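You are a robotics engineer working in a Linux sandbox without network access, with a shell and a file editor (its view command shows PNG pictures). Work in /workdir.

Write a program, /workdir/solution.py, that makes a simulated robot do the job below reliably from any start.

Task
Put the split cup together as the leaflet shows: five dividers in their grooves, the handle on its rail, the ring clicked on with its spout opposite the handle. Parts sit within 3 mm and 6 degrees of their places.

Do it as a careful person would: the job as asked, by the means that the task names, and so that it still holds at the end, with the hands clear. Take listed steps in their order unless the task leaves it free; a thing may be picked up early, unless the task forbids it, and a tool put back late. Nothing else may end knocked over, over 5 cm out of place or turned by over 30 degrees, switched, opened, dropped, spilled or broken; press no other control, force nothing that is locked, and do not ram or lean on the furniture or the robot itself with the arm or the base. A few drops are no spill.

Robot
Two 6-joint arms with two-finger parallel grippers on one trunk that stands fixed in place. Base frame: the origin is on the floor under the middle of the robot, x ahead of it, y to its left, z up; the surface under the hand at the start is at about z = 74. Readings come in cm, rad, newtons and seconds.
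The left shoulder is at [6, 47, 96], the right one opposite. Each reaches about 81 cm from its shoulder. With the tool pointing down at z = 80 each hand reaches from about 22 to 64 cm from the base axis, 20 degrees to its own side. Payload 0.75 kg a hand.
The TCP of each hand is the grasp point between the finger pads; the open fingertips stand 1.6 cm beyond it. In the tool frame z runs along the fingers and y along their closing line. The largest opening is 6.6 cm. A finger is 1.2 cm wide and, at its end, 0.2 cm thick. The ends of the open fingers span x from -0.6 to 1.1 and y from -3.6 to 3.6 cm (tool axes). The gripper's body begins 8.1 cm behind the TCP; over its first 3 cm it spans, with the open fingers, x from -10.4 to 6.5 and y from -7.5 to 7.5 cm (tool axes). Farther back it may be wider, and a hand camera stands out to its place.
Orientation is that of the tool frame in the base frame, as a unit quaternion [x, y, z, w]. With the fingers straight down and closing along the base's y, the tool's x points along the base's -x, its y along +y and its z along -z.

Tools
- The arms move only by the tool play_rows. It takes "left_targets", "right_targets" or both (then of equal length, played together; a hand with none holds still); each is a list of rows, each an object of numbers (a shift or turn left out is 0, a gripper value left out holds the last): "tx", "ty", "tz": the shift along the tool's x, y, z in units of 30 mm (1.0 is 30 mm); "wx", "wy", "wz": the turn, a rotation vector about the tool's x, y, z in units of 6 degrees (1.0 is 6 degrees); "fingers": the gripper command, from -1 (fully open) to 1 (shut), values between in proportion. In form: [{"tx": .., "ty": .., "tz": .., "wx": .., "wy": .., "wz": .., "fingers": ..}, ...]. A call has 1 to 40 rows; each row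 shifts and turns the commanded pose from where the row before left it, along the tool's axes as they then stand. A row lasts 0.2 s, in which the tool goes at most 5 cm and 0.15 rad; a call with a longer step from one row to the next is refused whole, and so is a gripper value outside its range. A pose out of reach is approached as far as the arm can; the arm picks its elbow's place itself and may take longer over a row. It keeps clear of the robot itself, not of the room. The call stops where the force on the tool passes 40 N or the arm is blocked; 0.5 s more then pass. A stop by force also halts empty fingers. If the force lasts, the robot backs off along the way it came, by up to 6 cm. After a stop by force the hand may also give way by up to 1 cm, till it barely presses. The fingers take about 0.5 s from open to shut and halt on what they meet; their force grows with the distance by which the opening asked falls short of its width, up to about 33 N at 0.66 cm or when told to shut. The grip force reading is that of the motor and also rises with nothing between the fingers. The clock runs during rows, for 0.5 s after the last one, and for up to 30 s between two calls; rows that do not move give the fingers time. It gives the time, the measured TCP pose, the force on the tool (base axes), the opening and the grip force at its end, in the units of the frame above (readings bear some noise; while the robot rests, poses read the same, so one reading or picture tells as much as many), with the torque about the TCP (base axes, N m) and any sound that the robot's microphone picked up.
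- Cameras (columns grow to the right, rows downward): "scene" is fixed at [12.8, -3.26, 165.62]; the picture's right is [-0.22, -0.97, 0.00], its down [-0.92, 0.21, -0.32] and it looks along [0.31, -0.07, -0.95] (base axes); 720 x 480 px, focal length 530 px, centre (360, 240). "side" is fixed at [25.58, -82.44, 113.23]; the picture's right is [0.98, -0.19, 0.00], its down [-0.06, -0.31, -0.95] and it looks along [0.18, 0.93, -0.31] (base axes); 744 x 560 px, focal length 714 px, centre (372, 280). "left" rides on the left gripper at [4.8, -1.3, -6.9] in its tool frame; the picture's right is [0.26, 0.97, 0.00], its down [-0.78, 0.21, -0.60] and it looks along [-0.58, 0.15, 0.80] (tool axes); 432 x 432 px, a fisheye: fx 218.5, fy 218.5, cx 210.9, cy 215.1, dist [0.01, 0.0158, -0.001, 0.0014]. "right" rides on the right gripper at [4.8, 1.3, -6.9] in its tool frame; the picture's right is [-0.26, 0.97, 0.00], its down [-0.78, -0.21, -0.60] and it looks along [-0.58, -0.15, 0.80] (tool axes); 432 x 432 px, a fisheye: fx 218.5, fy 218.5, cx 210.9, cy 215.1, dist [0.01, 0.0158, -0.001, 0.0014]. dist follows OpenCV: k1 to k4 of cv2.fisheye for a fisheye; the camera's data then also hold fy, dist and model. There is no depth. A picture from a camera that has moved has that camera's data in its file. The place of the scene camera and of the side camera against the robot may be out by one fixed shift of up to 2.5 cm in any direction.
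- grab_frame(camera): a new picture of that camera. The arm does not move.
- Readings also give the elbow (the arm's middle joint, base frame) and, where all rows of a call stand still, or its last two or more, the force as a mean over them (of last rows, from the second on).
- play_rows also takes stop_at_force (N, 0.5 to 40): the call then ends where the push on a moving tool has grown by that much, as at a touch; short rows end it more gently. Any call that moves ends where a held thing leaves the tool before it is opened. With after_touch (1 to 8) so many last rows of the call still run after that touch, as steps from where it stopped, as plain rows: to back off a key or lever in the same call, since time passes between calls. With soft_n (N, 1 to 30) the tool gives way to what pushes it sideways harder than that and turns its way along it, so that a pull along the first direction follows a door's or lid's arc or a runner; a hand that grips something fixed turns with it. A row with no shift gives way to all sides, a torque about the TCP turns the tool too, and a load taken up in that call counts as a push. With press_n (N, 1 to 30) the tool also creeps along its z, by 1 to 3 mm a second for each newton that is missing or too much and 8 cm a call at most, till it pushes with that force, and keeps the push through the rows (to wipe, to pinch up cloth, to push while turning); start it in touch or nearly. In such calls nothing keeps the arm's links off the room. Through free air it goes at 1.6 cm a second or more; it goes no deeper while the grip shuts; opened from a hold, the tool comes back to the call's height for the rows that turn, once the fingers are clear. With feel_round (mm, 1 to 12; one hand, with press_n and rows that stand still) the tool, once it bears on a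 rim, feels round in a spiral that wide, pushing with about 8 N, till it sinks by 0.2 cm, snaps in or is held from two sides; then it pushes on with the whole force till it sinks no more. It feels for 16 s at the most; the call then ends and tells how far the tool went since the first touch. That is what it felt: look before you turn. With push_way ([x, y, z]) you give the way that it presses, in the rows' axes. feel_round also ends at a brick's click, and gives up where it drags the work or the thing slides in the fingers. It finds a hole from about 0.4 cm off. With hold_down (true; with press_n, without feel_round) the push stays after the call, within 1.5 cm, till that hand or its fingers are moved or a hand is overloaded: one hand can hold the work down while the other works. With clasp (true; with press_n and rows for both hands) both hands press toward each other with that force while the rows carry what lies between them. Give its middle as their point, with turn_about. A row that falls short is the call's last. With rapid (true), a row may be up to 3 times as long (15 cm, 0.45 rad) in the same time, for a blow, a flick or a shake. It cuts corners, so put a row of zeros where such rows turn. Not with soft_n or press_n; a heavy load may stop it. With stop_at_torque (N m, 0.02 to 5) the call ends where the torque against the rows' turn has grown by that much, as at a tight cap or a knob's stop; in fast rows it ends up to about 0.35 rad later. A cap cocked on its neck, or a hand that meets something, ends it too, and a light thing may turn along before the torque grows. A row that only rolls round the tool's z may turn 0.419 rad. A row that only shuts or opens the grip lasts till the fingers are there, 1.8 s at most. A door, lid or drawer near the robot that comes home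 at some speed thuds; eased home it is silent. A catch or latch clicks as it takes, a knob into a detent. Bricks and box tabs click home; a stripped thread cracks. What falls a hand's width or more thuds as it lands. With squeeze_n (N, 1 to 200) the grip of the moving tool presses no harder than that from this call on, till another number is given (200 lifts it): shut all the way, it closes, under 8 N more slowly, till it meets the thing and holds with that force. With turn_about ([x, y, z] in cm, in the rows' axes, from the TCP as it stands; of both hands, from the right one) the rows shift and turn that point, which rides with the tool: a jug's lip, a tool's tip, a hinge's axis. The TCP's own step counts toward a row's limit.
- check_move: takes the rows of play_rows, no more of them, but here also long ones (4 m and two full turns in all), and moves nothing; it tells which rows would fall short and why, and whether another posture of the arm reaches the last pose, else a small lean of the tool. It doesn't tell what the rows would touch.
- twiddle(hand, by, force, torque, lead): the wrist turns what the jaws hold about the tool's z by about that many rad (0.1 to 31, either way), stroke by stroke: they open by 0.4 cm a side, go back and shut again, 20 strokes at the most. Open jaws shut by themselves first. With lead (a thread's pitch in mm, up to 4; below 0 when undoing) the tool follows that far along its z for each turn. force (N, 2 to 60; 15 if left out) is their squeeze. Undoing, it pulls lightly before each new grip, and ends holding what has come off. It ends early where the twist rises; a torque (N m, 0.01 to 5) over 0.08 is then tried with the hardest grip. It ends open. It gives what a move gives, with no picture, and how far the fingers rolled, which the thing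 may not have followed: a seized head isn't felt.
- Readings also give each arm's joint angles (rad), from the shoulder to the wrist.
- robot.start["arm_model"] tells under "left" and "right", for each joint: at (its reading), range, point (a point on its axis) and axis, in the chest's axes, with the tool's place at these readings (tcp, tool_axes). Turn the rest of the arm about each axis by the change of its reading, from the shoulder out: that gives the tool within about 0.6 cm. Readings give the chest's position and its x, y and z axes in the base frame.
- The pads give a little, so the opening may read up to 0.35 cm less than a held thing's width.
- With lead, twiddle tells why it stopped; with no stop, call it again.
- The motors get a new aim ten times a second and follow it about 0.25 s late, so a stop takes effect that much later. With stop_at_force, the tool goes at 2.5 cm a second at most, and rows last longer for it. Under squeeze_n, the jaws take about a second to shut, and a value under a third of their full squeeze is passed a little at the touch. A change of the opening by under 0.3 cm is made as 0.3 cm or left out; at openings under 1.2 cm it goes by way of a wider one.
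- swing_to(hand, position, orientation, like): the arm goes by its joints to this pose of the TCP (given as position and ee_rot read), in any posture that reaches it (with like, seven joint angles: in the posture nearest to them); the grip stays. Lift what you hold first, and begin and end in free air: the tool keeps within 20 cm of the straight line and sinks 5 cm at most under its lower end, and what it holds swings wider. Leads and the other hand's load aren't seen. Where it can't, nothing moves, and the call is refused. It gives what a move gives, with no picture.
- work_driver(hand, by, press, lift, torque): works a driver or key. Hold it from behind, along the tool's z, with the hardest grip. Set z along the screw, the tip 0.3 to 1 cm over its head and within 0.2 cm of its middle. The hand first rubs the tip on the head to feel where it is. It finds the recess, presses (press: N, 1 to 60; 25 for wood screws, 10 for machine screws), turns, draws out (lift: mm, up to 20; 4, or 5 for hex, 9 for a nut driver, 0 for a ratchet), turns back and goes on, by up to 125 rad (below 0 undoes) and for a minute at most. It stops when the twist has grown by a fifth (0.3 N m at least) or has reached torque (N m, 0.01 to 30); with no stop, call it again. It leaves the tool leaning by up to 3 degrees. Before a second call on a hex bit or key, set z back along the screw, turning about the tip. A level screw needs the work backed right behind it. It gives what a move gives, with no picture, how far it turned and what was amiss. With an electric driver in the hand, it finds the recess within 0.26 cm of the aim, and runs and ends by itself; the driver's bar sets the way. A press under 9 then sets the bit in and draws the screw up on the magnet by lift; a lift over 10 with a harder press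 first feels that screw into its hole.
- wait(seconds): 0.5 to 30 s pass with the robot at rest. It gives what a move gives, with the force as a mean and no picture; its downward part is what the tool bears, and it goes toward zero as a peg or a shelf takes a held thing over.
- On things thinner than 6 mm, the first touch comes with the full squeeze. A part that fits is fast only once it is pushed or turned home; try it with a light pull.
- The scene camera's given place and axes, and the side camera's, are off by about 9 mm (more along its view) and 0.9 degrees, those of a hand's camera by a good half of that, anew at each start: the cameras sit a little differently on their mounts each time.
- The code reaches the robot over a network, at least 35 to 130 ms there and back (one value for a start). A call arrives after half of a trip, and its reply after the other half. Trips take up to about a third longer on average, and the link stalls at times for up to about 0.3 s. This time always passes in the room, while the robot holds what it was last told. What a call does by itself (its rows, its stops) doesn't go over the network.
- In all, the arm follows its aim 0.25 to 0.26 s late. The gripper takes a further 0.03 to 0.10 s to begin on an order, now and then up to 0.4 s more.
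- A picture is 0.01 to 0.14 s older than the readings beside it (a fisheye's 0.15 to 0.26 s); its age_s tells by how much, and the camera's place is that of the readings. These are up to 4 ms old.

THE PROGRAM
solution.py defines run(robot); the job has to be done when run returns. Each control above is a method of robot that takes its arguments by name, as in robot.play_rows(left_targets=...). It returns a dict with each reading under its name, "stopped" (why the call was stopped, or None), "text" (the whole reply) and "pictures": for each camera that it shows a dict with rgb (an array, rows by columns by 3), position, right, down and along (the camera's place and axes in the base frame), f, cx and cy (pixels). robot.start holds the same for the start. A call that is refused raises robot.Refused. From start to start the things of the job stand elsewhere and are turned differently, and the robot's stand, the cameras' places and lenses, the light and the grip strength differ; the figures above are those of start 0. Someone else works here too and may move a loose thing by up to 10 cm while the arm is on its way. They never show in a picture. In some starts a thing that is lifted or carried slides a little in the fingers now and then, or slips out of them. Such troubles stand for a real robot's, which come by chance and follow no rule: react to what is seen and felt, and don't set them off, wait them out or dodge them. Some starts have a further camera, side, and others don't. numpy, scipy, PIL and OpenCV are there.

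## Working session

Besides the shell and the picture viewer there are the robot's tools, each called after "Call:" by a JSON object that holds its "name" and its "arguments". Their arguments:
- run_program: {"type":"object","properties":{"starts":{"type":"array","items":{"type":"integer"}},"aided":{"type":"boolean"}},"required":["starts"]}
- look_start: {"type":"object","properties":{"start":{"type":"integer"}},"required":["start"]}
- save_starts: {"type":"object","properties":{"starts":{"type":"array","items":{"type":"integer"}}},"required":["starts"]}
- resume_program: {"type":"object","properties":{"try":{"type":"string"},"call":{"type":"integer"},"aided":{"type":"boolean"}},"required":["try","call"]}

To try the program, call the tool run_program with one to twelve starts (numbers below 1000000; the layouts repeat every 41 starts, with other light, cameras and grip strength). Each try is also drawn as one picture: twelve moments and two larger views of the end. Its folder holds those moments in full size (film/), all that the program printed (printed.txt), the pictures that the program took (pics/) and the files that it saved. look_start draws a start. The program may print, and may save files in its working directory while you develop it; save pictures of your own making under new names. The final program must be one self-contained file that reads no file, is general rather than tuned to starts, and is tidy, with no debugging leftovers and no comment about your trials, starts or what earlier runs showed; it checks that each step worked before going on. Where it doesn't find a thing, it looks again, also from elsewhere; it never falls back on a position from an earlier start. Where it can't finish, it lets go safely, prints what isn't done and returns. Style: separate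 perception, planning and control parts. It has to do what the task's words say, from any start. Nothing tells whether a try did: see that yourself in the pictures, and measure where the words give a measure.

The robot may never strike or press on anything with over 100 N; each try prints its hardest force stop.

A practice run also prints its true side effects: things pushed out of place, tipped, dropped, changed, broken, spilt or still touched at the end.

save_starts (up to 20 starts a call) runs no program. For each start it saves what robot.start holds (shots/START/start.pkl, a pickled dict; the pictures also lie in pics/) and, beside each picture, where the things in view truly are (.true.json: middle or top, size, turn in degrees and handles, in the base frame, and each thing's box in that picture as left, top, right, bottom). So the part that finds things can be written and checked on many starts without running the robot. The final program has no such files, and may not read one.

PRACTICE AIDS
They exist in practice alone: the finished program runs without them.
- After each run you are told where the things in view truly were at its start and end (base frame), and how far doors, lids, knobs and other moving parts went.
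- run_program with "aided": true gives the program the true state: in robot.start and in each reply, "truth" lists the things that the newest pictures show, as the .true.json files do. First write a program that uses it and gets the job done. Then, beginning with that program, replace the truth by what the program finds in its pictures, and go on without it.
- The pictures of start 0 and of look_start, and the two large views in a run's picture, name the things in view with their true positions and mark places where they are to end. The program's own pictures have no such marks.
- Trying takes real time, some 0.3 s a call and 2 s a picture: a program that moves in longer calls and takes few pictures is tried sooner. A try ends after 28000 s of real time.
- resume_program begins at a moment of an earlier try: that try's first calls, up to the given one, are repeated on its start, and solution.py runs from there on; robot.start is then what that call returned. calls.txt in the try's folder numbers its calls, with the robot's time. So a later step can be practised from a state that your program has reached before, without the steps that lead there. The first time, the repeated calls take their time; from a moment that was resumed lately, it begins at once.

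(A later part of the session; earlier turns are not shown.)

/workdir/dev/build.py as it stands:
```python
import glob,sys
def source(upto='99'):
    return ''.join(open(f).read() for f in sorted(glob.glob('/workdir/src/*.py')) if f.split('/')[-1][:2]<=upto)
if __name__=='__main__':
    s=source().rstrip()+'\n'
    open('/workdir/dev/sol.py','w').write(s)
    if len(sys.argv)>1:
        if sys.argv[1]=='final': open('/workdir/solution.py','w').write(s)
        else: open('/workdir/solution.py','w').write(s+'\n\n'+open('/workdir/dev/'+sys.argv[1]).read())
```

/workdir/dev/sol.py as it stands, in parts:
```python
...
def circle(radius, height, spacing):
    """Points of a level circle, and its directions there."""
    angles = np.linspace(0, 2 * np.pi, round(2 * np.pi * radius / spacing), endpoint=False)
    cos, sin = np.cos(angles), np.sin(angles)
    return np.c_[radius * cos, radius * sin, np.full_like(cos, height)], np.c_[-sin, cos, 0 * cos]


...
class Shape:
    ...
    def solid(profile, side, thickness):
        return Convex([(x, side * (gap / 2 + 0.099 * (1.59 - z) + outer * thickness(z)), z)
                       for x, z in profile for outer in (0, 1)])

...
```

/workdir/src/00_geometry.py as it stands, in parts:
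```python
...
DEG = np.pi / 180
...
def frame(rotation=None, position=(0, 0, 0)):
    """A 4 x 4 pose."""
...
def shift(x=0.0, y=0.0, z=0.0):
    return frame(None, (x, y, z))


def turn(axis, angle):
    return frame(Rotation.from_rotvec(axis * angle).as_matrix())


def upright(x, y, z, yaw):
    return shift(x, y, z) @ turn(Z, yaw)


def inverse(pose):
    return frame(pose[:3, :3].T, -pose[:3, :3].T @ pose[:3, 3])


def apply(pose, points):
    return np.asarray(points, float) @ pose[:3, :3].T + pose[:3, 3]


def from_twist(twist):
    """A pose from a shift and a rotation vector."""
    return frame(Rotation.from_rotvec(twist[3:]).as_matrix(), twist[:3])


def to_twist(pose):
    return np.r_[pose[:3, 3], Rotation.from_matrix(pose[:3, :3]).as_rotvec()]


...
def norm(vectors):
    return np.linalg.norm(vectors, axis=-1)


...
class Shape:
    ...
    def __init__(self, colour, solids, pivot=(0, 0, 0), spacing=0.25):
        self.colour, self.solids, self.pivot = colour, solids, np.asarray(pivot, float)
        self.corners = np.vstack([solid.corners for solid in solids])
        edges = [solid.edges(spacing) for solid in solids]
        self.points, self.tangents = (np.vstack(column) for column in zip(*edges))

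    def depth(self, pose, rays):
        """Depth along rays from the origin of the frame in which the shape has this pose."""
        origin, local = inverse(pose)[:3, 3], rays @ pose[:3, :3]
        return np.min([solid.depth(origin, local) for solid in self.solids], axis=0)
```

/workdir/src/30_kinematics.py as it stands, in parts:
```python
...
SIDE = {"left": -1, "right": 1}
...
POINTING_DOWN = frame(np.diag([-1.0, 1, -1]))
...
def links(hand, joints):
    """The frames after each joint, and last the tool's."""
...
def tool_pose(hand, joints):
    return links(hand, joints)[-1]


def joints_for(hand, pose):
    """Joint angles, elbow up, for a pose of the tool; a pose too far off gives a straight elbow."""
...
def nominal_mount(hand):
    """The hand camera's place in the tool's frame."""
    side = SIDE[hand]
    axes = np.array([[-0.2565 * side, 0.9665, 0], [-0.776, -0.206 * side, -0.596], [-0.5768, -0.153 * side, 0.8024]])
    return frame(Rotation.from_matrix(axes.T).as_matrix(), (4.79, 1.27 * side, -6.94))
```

View /workdir/view/a.png

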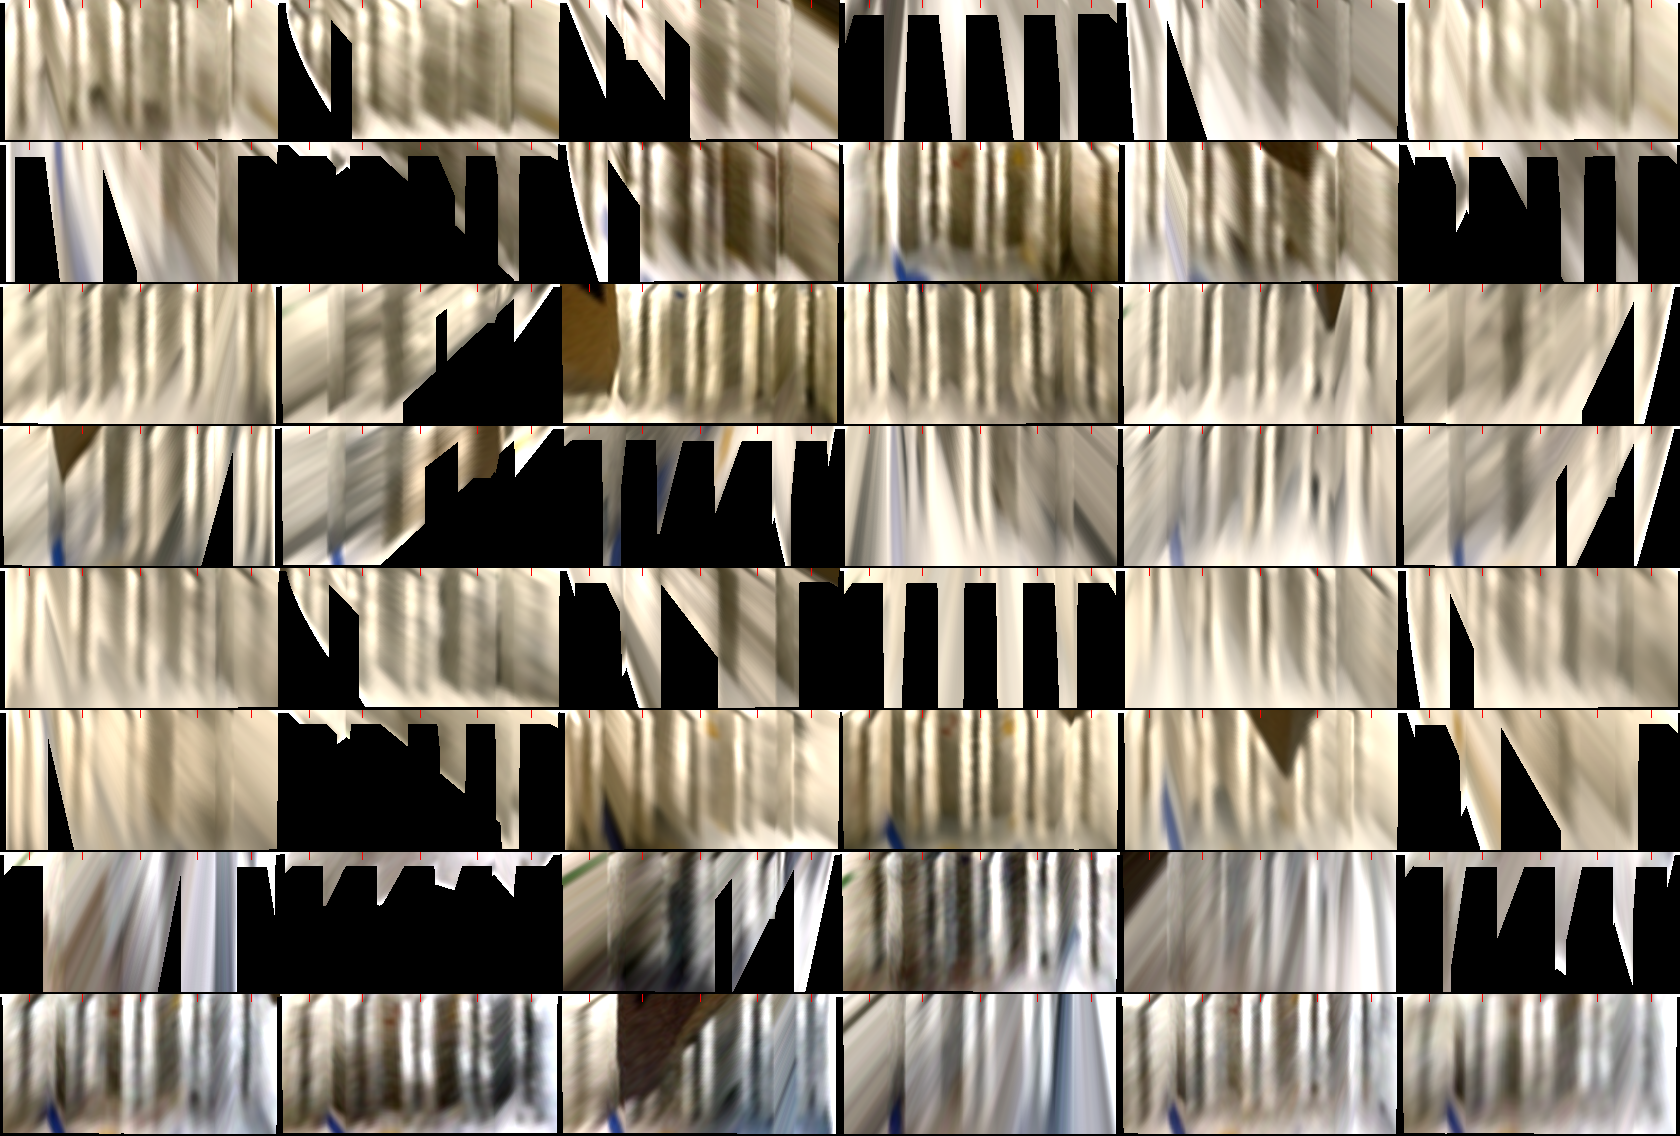

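```bash
cd /workdir/dev; python3 - <<'E'
s=open('../src/00_geometry.py').read()
s=s.replace('''        self.corners = np.vstack([solid.corners for solid in solids])
        edges =''','''        self.corners = np.vstack([solid.corners for solid in solids])
        self.low, self.high = self.corners.min(0), self.corners.max(0)
        edges =''')
s=s.replace('''        origin, local = inverse(pose)[:3, 3], rays @ pose[:3, :3]
        return np.min([solid.depth(origin, local) for solid in self.solids], axis=0)
''','''        origin, local = inverse(pose)[:3, 3], rays @ pose[:3, :3]
        near = norm(np.cross((self.low + self.high) / 2 - origin, local)) < norm(self.high - self.low) / 2
        depth = np.full(near.shape, np.inf)
        if near.any():
            depth[near] = np.min([solid.depth(origin, local[near]) for solid in self.solids], axis=0)
        return depth
''')
open('../src/00_geometry.py','w').write(s)
E
cat >> ../src/30_kinematics.py <<'E'
def reading_error(hand, joints, errors):
    """True minus read joint angles: fixed offsets, and sag under the hand's weight."""
    frames = links(hand, joints)
    weight_at = apply(frames[5], 8 * Z)
    axes = (frames[1][:3, 1], frames[2][:3, 1], SIDE[hand] * frames[3][:3, 2], frames[4][:3, 1])
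    torques = [np.cross(Z, weight_at - joint[:3, 3]) @ axis / 30 for joint, axis in zip(frames[1:], axes)]
    return errors[:6] + np.r_[0, errors[6:] * torques, 0]


class Estimator:
    """A Kalman filter over the reading errors of both arms and the poses of the things."""

    ERROR_SPREAD = np.array([0.025, 0.03, 0.03, 0.06, 0.06, 0.06, 0.015, 0.02, 0.02, 0.02])
    FIT_FLOOR = np.array([0.03, 0.03, 0.03, 0.006, 0.006, 0.004])

    def __init__(self, things):
        self.errors = {hand: np.zeros(10) for hand in SIDE}
        self.mounts = {hand: nominal_mount(hand) for hand in SIDE}
        self.last_joints = {}
        sizes = [(hand, 10) for hand in SIDE] + [(thing, 6) for thing in things]
        ends = np.cumsum([size for _, size in sizes])
        self.slots = {key: np.arange(end - size, end) for (key, size), end in zip(sizes, ends)}
        self.things = things
        self.covariance = np.diag(np.r_[self.ERROR_SPREAD, self.ERROR_SPREAD, np.ones(6 * len(things))] ** 2)

    def true_pose(self, hand, joints, errors=None):
        """Where the tool truly is at these readings."""
        return tool_pose(hand, joints + reading_error(hand, joints, self.errors[hand] if errors is None else errors))

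    def readings_for(self, hand, pose):
        """The joint readings at which the tool truly has this pose."""
        joints = wanted = joints_for(hand, pose)
        for _ in range(3):
            joints = wanted - reading_error(hand, joints, self.errors[hand])
        return joints

    def put(self, thing, pose, spread):
        """Forgets what was known of a thing's pose."""
        slot = self.slots[thing]
        thing.pose = pose
        self.covariance[slot, :] = self.covariance[:, slot] = 0
        self.covariance[slot, slot] = np.square(spread)

    def loosen(self, thing, distance, angle):
        """Allows for the thing having slid on the table."""
        slot = self.slots[thing]
        self.covariance[slot, slot] += np.square([distance, distance, 0, 0, 0, angle])

    def moved_to(self, hand, joints):
        """What the model leaves out grows with the way that the arm has come."""
        way = np.abs(joints - self.last_joints.get(hand, joints))
        slot = self.slots[hand][:6]
        self.covariance[slot, slot] += (0.0002 + np.array([1, 1, 1, 2, 2, 2]) * 0.002 * min(norm(way), 1.5)) ** 2
        self.last_joints[hand] = joints

    def _linearised(self, hand, joints, thing):
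        """The thing's pivot as the camera should see it, and how that varies with the state."""
        def seen(errors):
            return inverse(self.true_pose(hand, joints, errors) @ self.mounts[hand]) @ thing.pose @ shift(*thing.shape.pivot)

        expected, slope = seen(self.errors[hand]), np.zeros((6, len(self.covariance)))
        slope[:, self.slots[thing]] = np.eye(6)
        for column, change in zip(self.slots[hand], 1e-5 * np.eye(10)):
            slope[:, column] = to_twist(inverse(expected) @ seen(self.errors[hand] + change)) / 1e-5
        return expected, slope

    def doubt(self, hand, joints, thing):
        """Standard deviations of the thing's pose relative to the hand."""
        slope = self._linearised(hand, joints, thing)[1]
        return np.sqrt(np.diag(slope @ self.covariance @ slope.T))

    def observe(self, hand, joints, thing, found):
        """Takes in a fit from the hand's camera."""
        noise = np.linalg.inv(found.information + 1e-4 * np.eye(6)) + np.diag(self.FIT_FLOOR ** 2)
        taken = np.zeros(len(self.covariance))
        for attempt in range(4):
            expected, slope = self._linearised(hand, joints, thing)
            surprise = to_twist(inverse(expected) @ found.pose @ shift(*thing.shape.pivot)) + slope @ taken
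            spread = slope @ self.covariance @ slope.T + noise
            if attempt == 0 and surprise @ np.linalg.solve(spread, surprise) > 40:
                self.loosen(thing, norm(surprise[:2]), abs(surprise[5]))
                continue
            gain = self.covariance @ slope.T @ np.linalg.inv(spread)
            self._correct(gain @ surprise - taken)
            taken = gain @ surprise
        self.covariance -= gain @ spread @ gain.T

    def _correct(self, step):
        for hand in SIDE:
            self.errors[hand] += step[self.slots[hand]]
        for thing in self.things:
            pivot = shift(*thing.shape.pivot)
            thing.pose = thing.pose @ pivot @ from_twist(step[self.slots[thing]]) @ inverse(pivot)


E
cat > ../src/50_control.py <<'E'
# ======================================================================================
# Control
# ======================================================================================

FRICTION = np.array([0.005, 0.014, 0.007, 0.002, 0.003, 0.007])    # how far each joint trails its command
MAX_GAP = 6.6


class Trouble(Exception):
    """A step didn't work out."""


def between(start, end, share):
    """A pose on the straight way from one pose to another."""
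    rotation = Rotation.from_rotvec(share * to_twist(inverse(start) @ end)[3:]).as_matrix()
    return frame(start[:3, :3] @ rotation, start[:3, 3] + share * (end[:3, 3] - start[:3, 3]))


def pace(start, end, speed):
    """How many rows a move takes at this many cm a row."""
    twist = to_twist(inverse(start) @ end)
    return max(norm(twist[:3]) / speed, norm(twist[3:]) / min(0.14, 0.05 * speed))


class Arm:
    """Moves one arm through true poses, making up for its reading errors and its friction."""

    def __init__(self, robot, hand, estimator):
        self.robot, self.hand, self.estimator = robot, hand, estimator
        self._read(robot.start)
        self.command = tool_pose(hand, self.joints)
        self.goal = self.joints         # the readings last aimed at
        self.bias = np.zeros(6)         # the part of the joints' lag that friction doesn't explain
        self.ways = np.zeros(6)         # the direction in which each joint last turned
        self.load, self.grip = None, np.eye(4)      # the thing held, and its pose in the tool's frame
        self.sounds = ""

    def _read(self, reply):
        rotation = Rotation.from_quat(reply[self.hand + "_ee_rot"]).as_matrix()
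        self.joints = joints_for(self.hand, frame(rotation, reply[self.hand + "_position"]))
        self.gap = reply[self.hand + "_finger_gap"]
        self.force = np.array(reply[self.hand + "_ft_force"])
        self.reply = reply

    @property
    def pose(self):
        return self.estimator.true_pose(self.hand, self.joints)

    @property
    def aim(self):
        return self.estimator.true_pose(self.hand, self.goal)

    def _play(self, rows, **options):
        """Plays rows; tells whether all of them ran."""
        for first in range(0, len(rows), 40):
            self._read(self.robot.play_rows(**{self.hand + "_targets": rows[first:first + 40]}, **options))
            self.sounds += str(self.reply.get("sound", ""))
            if self.reply["stopped"]:
                self.command, self.goal = tool_pose(self.hand, self.joints), self.joints
                return False
        return True

    def _command(self, joint_commands, rest=1):
        rows = []
        for joints in joint_commands:
            start, end = self.command, tool_pose(self.hand, joints)
            count = max(1, int(np.ceil(pace(start, end, 4.5))))
            for step in range(1, count + 1):
                pose = between(start, end, step / count)
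                twist = to_twist(inverse(self.command) @ pose) / np.repeat([3.0, 6 * DEG], 3)
                rows.append(dict(zip(("tx", "ty", "tz", "wx", "wy", "wz"), twist.tolist())))
                self.command = pose
        return self._play(rows + [{"tz": 0.0}] * rest)

    def follow(self, path):
        """Goes through these joint readings, one to a row."""
        commands = []
        for joints in path:
            change = joints - self.goal
            self.ways = np.where(np.abs(change) > 0.0004, np.sign(change), self.ways)
            self.goal = joints
            commands.append(joints + self.bias + self.ways * FRICTION)
        return self._command(commands)

    def line(self, start, end, speed):
        count = max(1, int(np.ceil(pace(start, end, speed))))
        return [self.estimator.readings_for(self.hand, between(start, end, step / count)) for step in range(1, count + 1)]

    def glide(self, pose, speed=1.0):
        """A straight move."""
        return self.follow(self.line(self.aim, pose, speed))

    def settle(self, pose, onward=-Z, tolerance=0.04):
        """Comes to rest on a nearby pose, with the joints' play taken up for a move in the onward direction."""
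        self.goal = self.estimator.readings_for(self.hand, pose)
        ahead = self.estimator.readings_for(self.hand, shift(*onward) @ pose) - self.goal
        self.ways = np.where(ahead < -0.0004, -1.0, 1.0)
        for _ in range(5):
            end = self.goal + self.bias + self.ways * FRICTION
            back = end - self.ways * (2 * FRICTION + 0.007)
            if not self._command([back, back, (back + 2 * end) / 3, end]):
                return False
            miss = self.pose[:3, 3] - pose[:3, 3]
            if norm(miss * [1, 1, 0.4]) < tolerance and np.abs(self.goal - self.joints).max() < 0.008:
                break
            self.bias = np.clip(self.bias + self.goal - self.joints, -0.04, 0.04)
        return True

    def open_to(self, gap):
        fingers = float(np.clip(1 - 2 * gap / MAX_GAP, -1, 1))
        self._play([{"fingers": fingers}, {"fingers": fingers}])

    def rest(self):
        self._read(self.robot.wait(seconds=0.5))


E
python3 build.py
cat > h_settle.py <<'E'
def tool_at(position, heading, pitch=0.0):
    return upright(*position, heading) @ POINTING_DOWN @ turn(Y, pitch)
def run(robot):
    np.set_printoptions(precision=2,suppress=True,linewidth=170)
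    est=Estimator([]); A={h:Arm(robot,h,est) for h in SIDE}
    def jgo(a,P):
        q=joints_for(a.hand,P); q0=a.goal; n=int(np.ceil(abs(q-q0).max()/.08))+2; a.follow([q0+(q-q0)*k/n for k in range(1,n+1)])
    jgo(A['right'],tool_at((25,-45,100),0))
    a=A['left']; rng=np.random.default_rng(1); print([k for k in a.reply if k!='text'])
    orig=a._command; errs=[]
    for k in range(6):
        P=tool_at((30+rng.uniform(-4,8),rng.uniform(-3,20),96),rng.uniform(-110,-40)*DEG,rng.choice([0,-22])*DEG); jgo(a,P); e=[a.pose[:3,3]-P[:3,3]]
        def spy(*x,**kw):
            r=orig(*x,**kw); e.append(a.pose[:3,3]-P[:3,3]); return r
        a._command=spy; a.settle(P); a._command=orig; print('settle',*[x*10 for x in e],'bias',a.bias*1000); e=[]
        for d in (.5,1,1.5,2.5,4,7):
            Q=shift(z=-d)@P; a.glide(Q,.5); e.append(a.pose[:3,3]-Q[:3,3])
        print('  down',*[x*10 for x in e])
E
python3 build.py h_settle.py
```

```text
(no output)
```

Call:
{"name": "run_program", "arguments": {"starts": [0,3], "aided": true}}

```text
start 0: the program ran to its end; ended at 122 s after 71 calls; force stops 0; side effects: none; picture: runs/009_start0/film.png
truly, at the start (base frame, cm): split cup middle [35.2, -11.7, 78.2], turned -19.0 degrees; blue divider middle [38.4, 7.7, 78.5], turned -112.0 degrees; yellow divider middle [46.3, 4.4, 78.5], turned -112.0 degrees; yellow divider middle [30.8, 10.8, 78.5], turned -112.0 degrees; red divider middle [34.5, 9.3, 78.5], turned -112.0 degrees; red divider middle [42.3, 6.1, 78.5], turned -112.0 degrees; cup handle middle [47.2, -7.8, 76.9], turned 14.0 degrees; spout ring middle [42.1, -28.7, 75.3], turned 179.0 degrees; divider rack middle [38.5, 7.7, 75.1], turned -112.0 degrees; split cup leaflet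 middle [70.7, -7.2, 87.3], turned -70.0 degrees
truly, at the end (base frame, cm): split cup middle [35.2, -11.7, 78.2], turned -19.0 degrees; blue divider middle [38.4, 7.7, 78.5], turned -112.0 degrees; yellow divider middle [46.3, 4.4, 78.5], turned -112.0 degrees; yellow divider middle [30.8, 10.8, 78.5], turned -112.0 degrees; red divider middle [34.5, 9.3, 78.5], turned -112.0 degrees; red divider middle [42.3, 6.1, 78.5], turned -112.0 degrees; cup handle middle [47.2, -7.8, 76.9], turned 14.0 degrees; spout ring middle [42.1, -28.7, 75.3], turned 179.0 degrees; divider rack middle [38.5, 7.7, 75.1], turned -112.0 degrees; split cup leaflet middle [70.7, -7.2, 87.3], turned -70.0 degrees
['stopped', 't', 'left_position', 'left_ee_rot', 'left_ft_force', 'left_wrist_torque', 'left_finger_gap', 'left_grasp_force', 'left_joint angles', 'left_elbow', 'right_position', 'right_ee_rot', 'right_ft_force', 'right_wrist_torque', 'right_finger_gap', 'right_grasp_force', 'right_joint angles', 'right_elbow', 'chest position', 'chest axes', 'truth', 'pictures', 'arm_model']
settle [-0.12  0.79  1.5 ] [-1.12  0.99 -1.5 ] [-1.42 -0.21 -0.1 ] [ 1.18 -0.81 -0.8 ] [-0.22 -0.31  0.2 ] bias [-1.49 -0.45 -8.38 -3.57  7.43  3.7 ]
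  down [-0.52 -0.61  0.7 ] [-0.62 -0.71  1.5 ] [-0.92 -0.31  1.4 ] [-0.32 -0.81  1.8 ] [-1.12 -0.11  0.8 ] [-0.22 -0.81  1.7 ]
settle [-0.22  2.53 -3.5 ] [ 1.58  0.73 -0.3 ] [-0.52 -0.37 -0.6 ] [ 0.98 -0.47  2.  ] [-0.12  1.03 -0.4 ] [ 0.58 -1.07 -1.2 ] bias [ -0.97  -6.26  -1.99   8.74   4.55 -11.62]
  down [-0.52  0.13 -0.2 ] [-1.12  0.43  1.5 ] [-1.52 -0.27  1.2 ] [-1.72  0.03 -0.2 ] [-2.12  0.03  1.  ] [-1.72 -0.67  0.6 ]
settle [-2.5   0.99  3.4 ] [-3.4   1.69  1.3 ] [ 0.4  -1.61  0.1 ] [-0.    0.89  0.3 ] [ 0.1  -0.01 -0.6 ] bias [ -1.71   4.22 -12.67   0.92   5.32   1.4 ]
  down [-1.1  -0.91 -1.5 ] [-0.8  -0.91  0.1 ] [-0.2  -1.81 -0.1 ] [-0.3  -2.31 -0.2 ] [ 0.2  -3.01  0.6 ] [-0.6  -2.41  1.6 ]
settle [ 0.82 -1.64  2.1 ] [ 0.22 -1.54 -0.8 ] [ 0.42 -0.94 -0.2 ] [-0.58  0.36 -0.5 ] [ 0.42 -0.04  1.6 ] [ 0.02 -1.04  0.6 ] bias [-6.28 -5.73  4.98  7.55 -4.62 -6.  ]
  down [-1.08  0.46 -1.6 ] [-1.58  1.36 -0.8 ] [-1.28  0.76 -1.7 ] [-1.58  1.06 -1.7 ] [-1.38  0.66 -1.6 ] [-1.18  0.66 -0.5 ]
settle [-0.98  0.9  -2.6 ] [ 0.82  0.5  -1.3 ] [-0.08 -1.1   0.6 ] [ 0.22 -0.2   2.3 ] [-1.48  1.5  -1.4 ] [ 0.02 -1.1  -2.3 ] bias [-5.26 -5.63 -2.31  1.78  5.41 -5.54]
  down [-0.28 -0.9   0.6 ] [-0.58 -0.5   1.3 ] [-0.58 -0.4   1.4 ] [-0.58 -0.3   1.9 ] [-1.08  0.2   1.4 ] [-0.78 -0.6   1.1 ]
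settle [-0.91  0.97  0.9 ] [0.89 1.67 0.8 ] [-2.11 -1.73  0.7 ] [ 1.59  0.77 -1.  ] [-1.21  0.37  0.6 ] [-0.01 -0.03 -0.1 ] bias [-6.7  -2.98 -3.03  3.99 -0.41 -9.94]
  down [ 0.19 -0.53  0.6 ] [-0.11 -0.53 -0.8 ] [ 0.29 -1.23 -0.5 ] [ 0.39 -1.13  0.1 ] [ 0.19 -1.03 -0.7 ] [ 0.39 -0.73 -0.1 ]

start 3: the program ran to its end; ended at 122 s after 71 calls; force stops 0; side effects: none; picture: runs/009_start3/film.png
truly, at the start (base frame, cm): split cup middle [38.9, 3.4, 78.2], turned 37.0 degrees; blue divider middle [30.5, 24.9, 78.5], turned -63.0 degrees; yellow divider middle [38.2, 28.7, 78.5], turned -63.0 degrees; yellow divider middle [23.2, 21.2, 78.5], turned -63.0 degrees; red divider middle [26.7, 23.0, 78.5], turned -63.0 degrees; red divider middle [34.2, 26.8, 78.5], turned -63.0 degrees; cup handle middle [51.3, 15.4, 76.9], turned 139.0 degrees; spout ring middle [37.6, -14.8, 75.3], turned 163.0 degrees; purple painting middle [40.6, 60.0, 74.8], turned -82.0 degrees; divider rack middle [30.6, 24.9, 75.1], turned -63.0 degrees; red painting middle [27.6, 60.0, 74.8], turned -96.0 degrees; split cup leaflet middle [67.9, 3.5, 87.3], turned -86.0 degrees
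truly, at the end (base frame, cm): split cup middle [38.9, 3.4, 78.2], turned 37.0 degrees; blue divider middle [30.5, 24.9, 78.5], turned -63.0 degrees; yellow divider middle [38.2, 28.7, 78.5], turned -63.0 degrees; yellow divider middle [23.2, 21.2, 78.5], turned -63.0 degrees; red divider middle [26.7, 23.0, 78.5], turned -63.0 degrees; red divider middle [34.2, 26.8, 78.5], turned -63.0 degrees; cup handle middle [51.3, 15.4, 76.9], turned 139.0 degrees; spout ring middle [37.6, -14.8, 75.3], turned 163.0 degrees; divider rack middle [30.6, 24.9, 75.1], turned -63.0 degrees; split cup leaflet middle [67.9, 3.5, 87.3], turned -86.0 degrees; hub disc middle [45.6, -68.5, 74.7], turned -90.0 degrees; spindle knob middle [52.6, -62.5, 74.9], turned -90.0 degrees
['stopped', 't', 'left_position', 'left_ee_rot', 'left_ft_force', 'left_wrist_torque', 'left_finger_gap', 'left_grasp_force', 'left_joint angles', 'left_elbow', 'right_position', 'right_ee_rot', 'right_ft_force', 'right_wrist_torque', 'right_finger_gap', 'right_grasp_force', 'right_joint angles', 'right_elbow', 'chest position', 'chest axes', 'truth', 'pictures', 'arm_model']
settle [ 1.18  0.99 -3.3 ] [ 1.38  2.09 -4.2 ] [-0.42 -0.21  0.3 ] [ 0.88 -0.31  0.  ] [-0.82 -0.51 -0.8 ] [1.18 1.09 0.3 ] bias [  3.   -10.06   0.05  11.45   2.79  -1.07]
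  down [-0.32 -0.41 -0.1 ] [-0.62 -0.51  0.  ] [-0.92 -0.41 -0.1 ] [-0.72 -0.91  0.  ] [-0.22 -1.31  0.  ] [-0.92 -0.91  0.8 ]
settle [-2.22  1.63 -4.1 ] [-0.72  1.03 -3.1 ] [-0.62  0.13  0.2 ] [-0.22  0.03 -0.5 ] bias [ -2.99 -11.24  -7.38  26.24   4.55 -14.14]
  down [-0.22  0.43 -1.3 ] [-0.22 -0.07  0.4 ] [ 0.08 -0.37 -0.2 ] [ 0.28 -0.97  0.4 ] [-0.02 -0.27  1.3 ] [ 0.18 -1.37  0.5 ]
settle [-2.1  -1.91  5.6 ] [ 0.2  -2.71  3.5 ] [ 1.    0.29 -0.3 ] [-2.2  -0.21 -0.7 ] [1.4  0.59 0.2 ] [-0.6  -0.11  0.  ] bias [-4.47 -7.51 -6.   19.31  9.8  -9.33]
  down [-1.7  -0.91 -0.7 ] [-0.7  -1.21  0.3 ] [-0.8  -1.31  0.3 ] [-1.1  -1.01  0.6 ] [-1.   -1.11  0.5 ] [-0.7  -1.71  0.9 ]
settle [ 0.42  2.96 -0.9 ] [ 0.62  2.36 -1.5 ] [ 0.62  0.36 -0.3 ] [-0.48 -0.54 -0.1 ] [ 0.22 -0.54  0.2 ] [-1.08 -0.24 -0.4 ] bias [ -5.72  -9.76  -8.17  27.6    6.16 -19.98]
  down [-1.78 -1.34  0.7 ] [-1.68 -1.64  0.1 ] [-2.08 -1.14  0.2 ] [-1.98 -1.34  0.8 ] [-2.38 -0.74  0.9 ] [-2.28 -1.14  0.3 ]
settle [-1.58  1.   -0.9 ] [-0.68 -0.6   0.7 ] [ 0.62  0.6  -0.1 ] [-1.08 -0.6  -2.4 ] [1.02 0.1  2.4 ] [-0.38  0.6   0.3 ] bias [-1.3  -8.23 -7.57 15.14  3.77 -6.19]
  down [-0.08 -0.3  -0.5 ] [-0.08 -0.7  -0.4 ] [-0.38 -0.2  -0.9 ] [-0.08 -0.7   0.1 ] [-0.48 -0.6  -0.7 ] [-0.38 -0.5  -0.4 ]
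settle [-1.71  1.27 -2.7 ] [ 0.59  0.37 -1.2 ] [-0.91  1.47 -3.2 ] [ 1.29 -1.53  4.  ] [-1.61  0.37 -1.4 ] [0.59 0.27 1.4 ] bias [ -0.34  -3.09 -17.53  14.56  11.4   -0.47]
  down [-0.71 -0.33  0.  ] [-0.31 -0.93 -1.3 ] [-0.41 -0.83 -1.3 ] [-0.61 -0.63 -0.5 ] [-0.31 -1.43 -0.6 ] [-0.41 -1.33 -0.7 ]
```

```bash
cd /workdir/dev; cat > h_settle.py <<'E'
import pickle
def tool_at(position, heading, pitch=0.0):
    return upright(*position, heading) @ POINTING_DOWN @ turn(Y, pitch)
def run(robot):
    est=Estimator([]); A={h:Arm(robot,h,est) for h in SIDE}
    def jgo(a,P):
        q=joints_for(a.hand,P); q0=a.goal; n=int(np.ceil(abs(q-q0).max()/.08))+2; a.follow([q0+(q-q0)*k/n for k in range(1,n+1)])
    jgo(A['right'],tool_at((25,-45,100),0))
    a=A['left']; out=[]
    for P in (tool_at((32,0,96),-65*DEG,-22*DEG),tool_at((34,12,96),-100*DEG,0)):
        jgo(a,P); q=a.goal; w=np.array([1,1,-1,1,1,1.]); B=w*(2*FRICTION+.007)
        def rec(tag,cmd): out.append((tag,cmd.copy(),a.joints.copy(),a.pose[:3,3]-P[:3,3],np.delete(a.reply['left_joint angles'],2)))
        prof={'quick':[-1,-1,-.33,0],'slow':[-1,-1]+list(np.linspace(-1,0,12)),'ease':[-1.5,-1.5,-.75,-.37,-.18,-.09,-.04,-.02,0],'step':[-1.5,-1.5,-1.5,0],
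              'dither':[x for k in range(8) for x in [(-1)**k*(1-k/8)*.8]*2]+[0],'fast':[(-1)**k*(1-k/16)*1.0 for k in range(16)]+[0]}
        for name,pr in prof.items():
            for k in range(6):
                a._command([q+x*B for x in pr]); rec(name,q)
            a._read(robot.wait(seconds=2)); rec(name+'+wait',q)
        a._command([q-B,q-B]); 
        for x in list(np.linspace(-1,1,30))+list(np.linspace(1,-1,30)):
            a._command([q+x*B],rest=0); rec('stair',q+x*B)
    pickle.dump(out,open('out.pkl','wb'))
E
python3 build.py h_settle.py
```

```text
(no output)
```

Call:
{"name": "run_program", "arguments": {"starts": [3], "aided": true}}

```text
start 3: the program ran to its end; ended at 345 s after 209 calls; force stops 0; side effects: none; picture: runs/010_start3/film.png
truly, at the start (base frame, cm): split cup middle [38.9, 3.4, 78.2], turned 37.0 degrees; blue divider middle [30.5, 24.9, 78.5], turned -63.0 degrees; yellow divider middle [38.2, 28.7, 78.5], turned -63.0 degrees; yellow divider middle [23.2, 21.2, 78.5], turned -63.0 degrees; red divider middle [26.7, 23.0, 78.5], turned -63.0 degrees; red divider middle [34.2, 26.8, 78.5], turned -63.0 degrees; cup handle middle [51.3, 15.4, 76.9], turned 139.0 degrees; spout ring middle [37.6, -14.8, 75.3], turned 163.0 degrees; purple painting middle [40.6, 60.0, 74.8], turned -82.0 degrees; divider rack middle [30.6, 24.9, 75.1], turned -63.0 degrees; red painting middle [27.6, 60.0, 74.8], turned -96.0 degrees; split cup leaflet middle [67.9, 3.5, 87.3], turned -86.0 degrees
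truly, at the end (base frame, cm): split cup middle [38.9, 3.4, 78.2], turned 37.0 degrees; blue divider middle [30.5, 24.9, 78.5], turned -63.0 degrees; yellow divider middle [38.2, 28.7, 78.5], turned -63.0 degrees; yellow divider middle [23.2, 21.2, 78.5], turned -63.0 degrees; red divider middle [26.7, 23.0, 78.5], turned -63.0 degrees; red divider middle [34.2, 26.8, 78.5], turned -63.0 degrees; cup handle middle [51.3, 15.4, 76.9], turned 139.0 degrees; spout ring middle [37.6, -14.8, 75.3], turned 163.0 degrees; divider rack middle [30.6, 24.9, 75.1], turned -63.0 degrees; split cup leaflet middle [67.9, 3.5, 87.3], turned -86.0 degrees; hub disc middle [45.6, -68.5, 74.7], turned -90.0 degrees; spindle knob middle [52.6, -62.5, 74.9], turned -90.0 degrees
```

```bash
cd /workdir/dev; cat > t.py <<'E'
import pickle,numpy as np,cv2,glob
np.set_printoptions(precision=1,suppress=True,linewidth=170)
o=pickle.load(open(sorted(glob.glob('../runs/*/out.pkl'))[-1],'rb')); n=len(o)//2
im=np.full((600,1800,3),255,np.uint8)
for k,part in enumerate((o[:n],o[n:])):
    for name in ('quick','slow','ease','step','dither','fast'):
        r=[x for x in part if x[0]==name]; e=np.array([x[2]-x[1] for x in r])*1000; p=np.array([x[3] for x in r])*10; w=[x for x in part if x[0]==name+'+wait'][0]
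        print(name.ljust(7),'lag',e.mean(0),'sd',e.std(0),'xyz',p.mean(0),'sd',p.std(0),'wait',w[3]*10-p[-1])
    r=[x for x in part if x[0]=='stair']; qc=np.array([x[1] for x in r]); q=np.array([x[2] for x in r])
    for j in range(6):
        s=140/abs(qc[:,j]-qc[:,j].mean()).max(); a=(qc[:,j]-qc[:,j].mean())*s; b=(q[:,j]-qc[:,j].mean())*s
        P=np.stack([150+300*j+a,150+300*k-b],1).astype(np.int32); cv2.polylines(im,[P],False,(0,0,0),1,cv2.LINE_AA); cv2.line(im,(300*j,300+300*k),(300*j+300,300*k),(255,0,0)); cv2.putText(im,f'+-{140/s*1000:.0f} mrad',(300*j+5,300*k+20),0,.5,(0,0,0))
        for x,y in P: cv2.circle(im,(int(x),int(y)),2,(0,0,255),-1)
cv2.imwrite('../view/a.png',im)
E
python3 t.py
```

```text
quick   lag [ -3.9   0.8  13.1 -19.3   0.4  -0.3] sd [1.3 1.8 2.6 2.5 3.3 1.9] xyz [ 2.9  5.6 -5.3] sd [0.5 0.1 0.3] wait [-0.  -0.5  0.2]
slow    lag [ -1.5  -3.7  16.6 -20.   -3.    1.4] sd [2.  4.2 4.6 1.4 3.6 2.5] xyz [ 1.7  5.2 -3.9] sd [1.2 0.4 0.8] wait [-0.1 -0.4  0.1]
ease    lag [ -0.3  -8.2  24.8 -23.4  -8.3   2.4] sd [0.9 1.  1.9 2.5 3.2 4.4] xyz [ 1.1  6.2 -4.1] sd [0.4 0.2 0.4] wait [-0.2 -0.3  0. ]
step    lag [  1.9  -6.6  26.7 -24.3 -10.1   3.4] sd [1.1 2.2 4.1 1.9 3.3 2.4] xyz [ 0.1  5.8 -5.5] sd [0.4 0.6 0.6] wait [ 0.1 -0.5  0.3]
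dither  lag [  5.6   7.9  12.1 -22.8  -3.9   7.2] sd [1.1 2.7 1.7 2.3 2.9 1.9] xyz [-0.6  2.5 -8.4] sd [0.8 0.8 1. ] wait [0. 0. 0.]
fast    lag [  6.4  11.2   8.4 -21.9  -4.4   3.9] sd [0.6 1.4 1.8 1.4 2.8 1. ] xyz [-0.5  1.3 -8.8] sd [0.4 0.8 0.4] wait [ 0.1 -0.1  0.2]
quick   lag [ -0.2  -1.6  11.6 -18.3  -3.9  -3. ] sd [1.5 1.2 2.4 2.4 2.5 2.7] xyz [ 1.4  4.1 -2.7] sd [0.3 0.5 0.4] wait [ 0.  -0.5  0.3]
slow    lag [  2.2  -5.2  20.6 -20.8 -12.6  -1.3] sd [1.7 3.1 4.5 2.2 4.1 2.5] xyz [ 0.6  4.2 -3.6] sd [0.5 0.3 0.9] wait [ 0.1 -0.5  0.2]
ease    lag [  6.4  -7.   29.6 -26.4 -20.5   2.5] sd [1.2 2.3 2.6 1.4 3.3 1.8] xyz [-0.6  4.3 -5.4] sd [0.4 0.3 0.4] wait [ 0.1 -0.5  0.2]
step    lag [  8.7  -3.8  26.5 -24.6 -18.7   5.3] sd [2.2 2.  3.  3.2 3.4 2.7] xyz [-1.4  3.1 -6. ] sd [0.5 0.5 0.4] wait [-0.  -0.4  0.2]
dither  lag [ 14.2   8.2  20.6 -23.8 -23.   11. ] sd [1.  1.2 2.  1.5 2.2 1.9] xyz [-1.9 -0.3 -9.6] sd [0.7 0.3 0.8] wait [0.  0.1 0.1]
fast    lag [ 11.9  10.1  19.6 -20.7 -21.7   8.4] sd [1.5 1.3 1.7 1.8 3.6 2.6] xyz [ -1.6  -0.1 -10.2] sd [0.5 0.4 0.3] wait [0.  0.  0.1]
```

View /workdir/view/a.png

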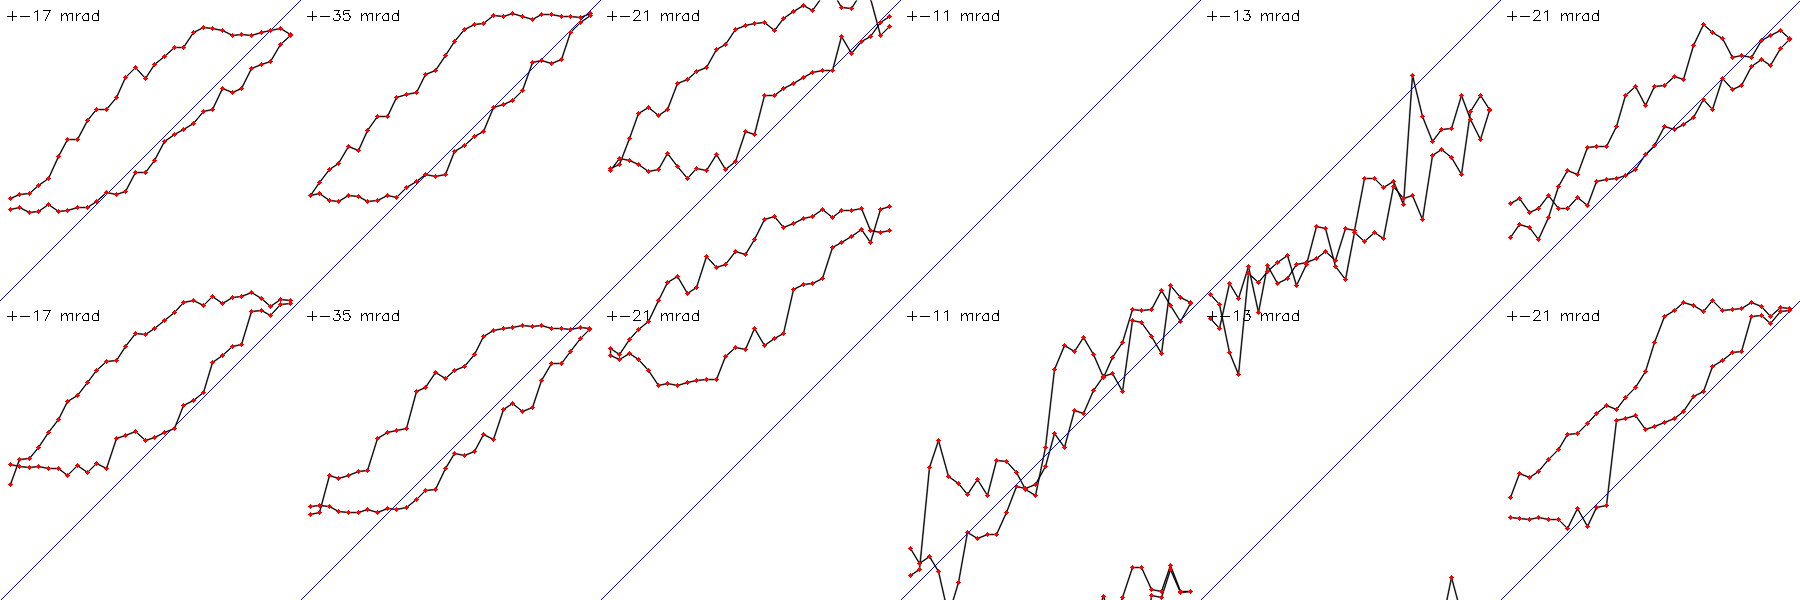

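```bash
cd /workdir/dev; cat >> t.py <<'E'
from sol import *
d=np.array([x[2]-x[4] for x in o])*1000; print('ik-read',d.mean(0),d.std(0))
e=np.array([to_twist(inverse(tool_pose('left',x[4]))@tool_pose('left',x[2])) for x in o])*[10,10,10,1000,1000,1000]; print(e.mean(0),e.std(0)); print(e[:16].round(2))
im=np.full((600,1800,3),255,np.uint8)
for k,part in enumerate((o[:n],o[n:])):
    for name in ('quick','slow','ease','step','dither','fast'):
        r=[x for x in part if x[0]==name]; e=np.array([x[4]-x[1] for x in r])*1000; p=np.array([tool_pose('left',x[4])[:3,3] for x in r])*10
        print(name.ljust(7),'lag',e.mean(0),'sd',e.std(0),p.std(0))
    r=[x for x in part if x[0]=='stair']; qc=np.array([x[1] for x in r]); q=np.array([x[4] for x in r])
    for j in range(6):
        s=140/abs(qc[:,j]-qc[:,j].mean()).max(); a=(qc[:,j]-qc[:,j].mean())*s; b=(q[:,j]-q[:,j].mean())*s
        P=np.stack([150+300*j+a,150+300*k-b],1).astype(np.int32); cv2.polylines(im,[P],False,(0,0,0),1,cv2.LINE_AA); cv2.line(im,(300*j,300+300*k),(300*j+300,300*k),(255,0,0)); cv2.putText(im,f'+-{140/s*1000:.0f} mrad',(300*j+5,300*k+20),0,.5,(0,0,0))
        for x,y in P: cv2.circle(im,(int(x),int(y)),2,(0,0,255),-1)
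cv2.imwrite('../view/a.png',im)
E
python3 t.py | tail -31
```

```text
fast    lag [ 11.9  10.1  19.6 -20.7 -21.7   8.4] sd [1.5 1.3 1.7 1.8 3.6 2.6] xyz [ -1.6  -0.1 -10.2] sd [0.5 0.4 0.3] wait [0.  0.  0.1]
ik-read [-0.1 -1.7  2.4  0.5 -1.2  0.6] [0.7 0.8 1.2 1.1 1.4 1.2]
[ 0.3 -0.2 -0.2  0.1 -0.7 -0.9] [0.3 0.3 0.3 1.1 1.2 1.1]
[[ 0.5  0.1 -0.3 -1.5  0.6 -0.4]
 [ 0.7 -0.4  0.   0.9  1.2  0.2]
 [ 0.9 -0.   0.1  1.8  2.  -1.8]
 [ 0.5 -0.  -0.3  1.  -1.  -1.5]
 [ 0.4  0.1 -0.  -0.6 -1.8 -0.2]
 [-0.   0.2 -0.6 -0.1 -1.4 -1.8]
 [ 0.2 -0.1 -0.1  0.   0.6 -1.9]
 [ 0.2 -0.2  0.3 -0.   0.1 -0.1]
 [ 0.6 -0.1 -0.1  0.5 -1.6  0.4]
 [ 0.1  0.  -0.5  1.  -0.8 -1.4]
 [ 0.1 -0.9 -0.1  0.8 -0.4  0.6]
 [ 0.4  0.5 -0.2  0.4 -1.8 -3.3]
 [ 0.5  0.4 -0.4  0.1  1.1 -1.5]
 [ 0.6  0.1 -0.1  1.  -0.9 -0.6]
 [-0.1 -0.3 -0.   1.   0.7 -2.2]
 [-0.3 -0.5 -0.6  1.2 -3.   1.1]]
quick   lag [ -3.7   2.5  10.3 -19.7   1.5  -0.7] sd [1.2 1.8 2.6 2.9 2.6 2.3] [0.4 0.3 0.5]
slow    lag [ -1.4  -2.2  14.1 -20.7  -1.5   1.1] sd [2.6 4.2 4.9 1.7 4.  2.6] [1.3 0.3 0.8]
ease    lag [ -0.7  -7.2  22.5 -23.7  -6.7   1.1] sd [1.4 0.5 1.2 3.  1.8 3.4] [0.7 0.5 0.2]
step    lag [  2.3  -4.7  24.5 -24.2  -8.5   3.1] sd [1.5 2.3 4.2 2.7 3.8 1.4] [0.7 0.6 0.4]
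dither  lag [  5.5   9.5   9.8 -23.7  -2.4   7.1] sd [1.2 2.6 1.5 2.5 2.8 0.9] [0.8 0.7 1.1]
fast    lag [  6.3  13.    6.1 -22.4  -3.    3.1] sd [0.7 1.3 1.1 1.8 3.4 0.9] [0.4 0.8 0.7]
quick   lag [ -0.6  -0.2   8.9 -19.2  -3.3  -3.2] sd [1.1 1.2 2.9 2.3 2.6 2.4] [0.3 0.4 0.5]
slow    lag [  2.3  -4.   19.1 -20.8 -11.8  -1.9] sd [1.9 3.4 4.4 2.3 4.3 3.3] [0.6 0.2 0.9]
ease    lag [  6.3  -5.4  27.2 -27.  -19.3   1.8] sd [1.2 2.5 2.  1.9 2.6 1.6] [0.3 0.4 0.7]
step    lag [  8.9  -2.7  25.6 -25.7 -18.3   5.3] sd [2.2 1.9 2.9 3.6 3.3 2.6] [0.4 0.5 0.4]
dither  lag [ 14.3  10.3  17.7 -24.2 -21.2  10.4] sd [0.9 1.5 1.2 1.3 2.1 2. ] [0.5 0.3 0.9]
fast    lag [ 12.1  11.8  17.4 -21.2 -20.5   7.4] sd [1.1 1.1 1.2 1.5 3.4 2.5] [0.4 0.5 0.2]
```

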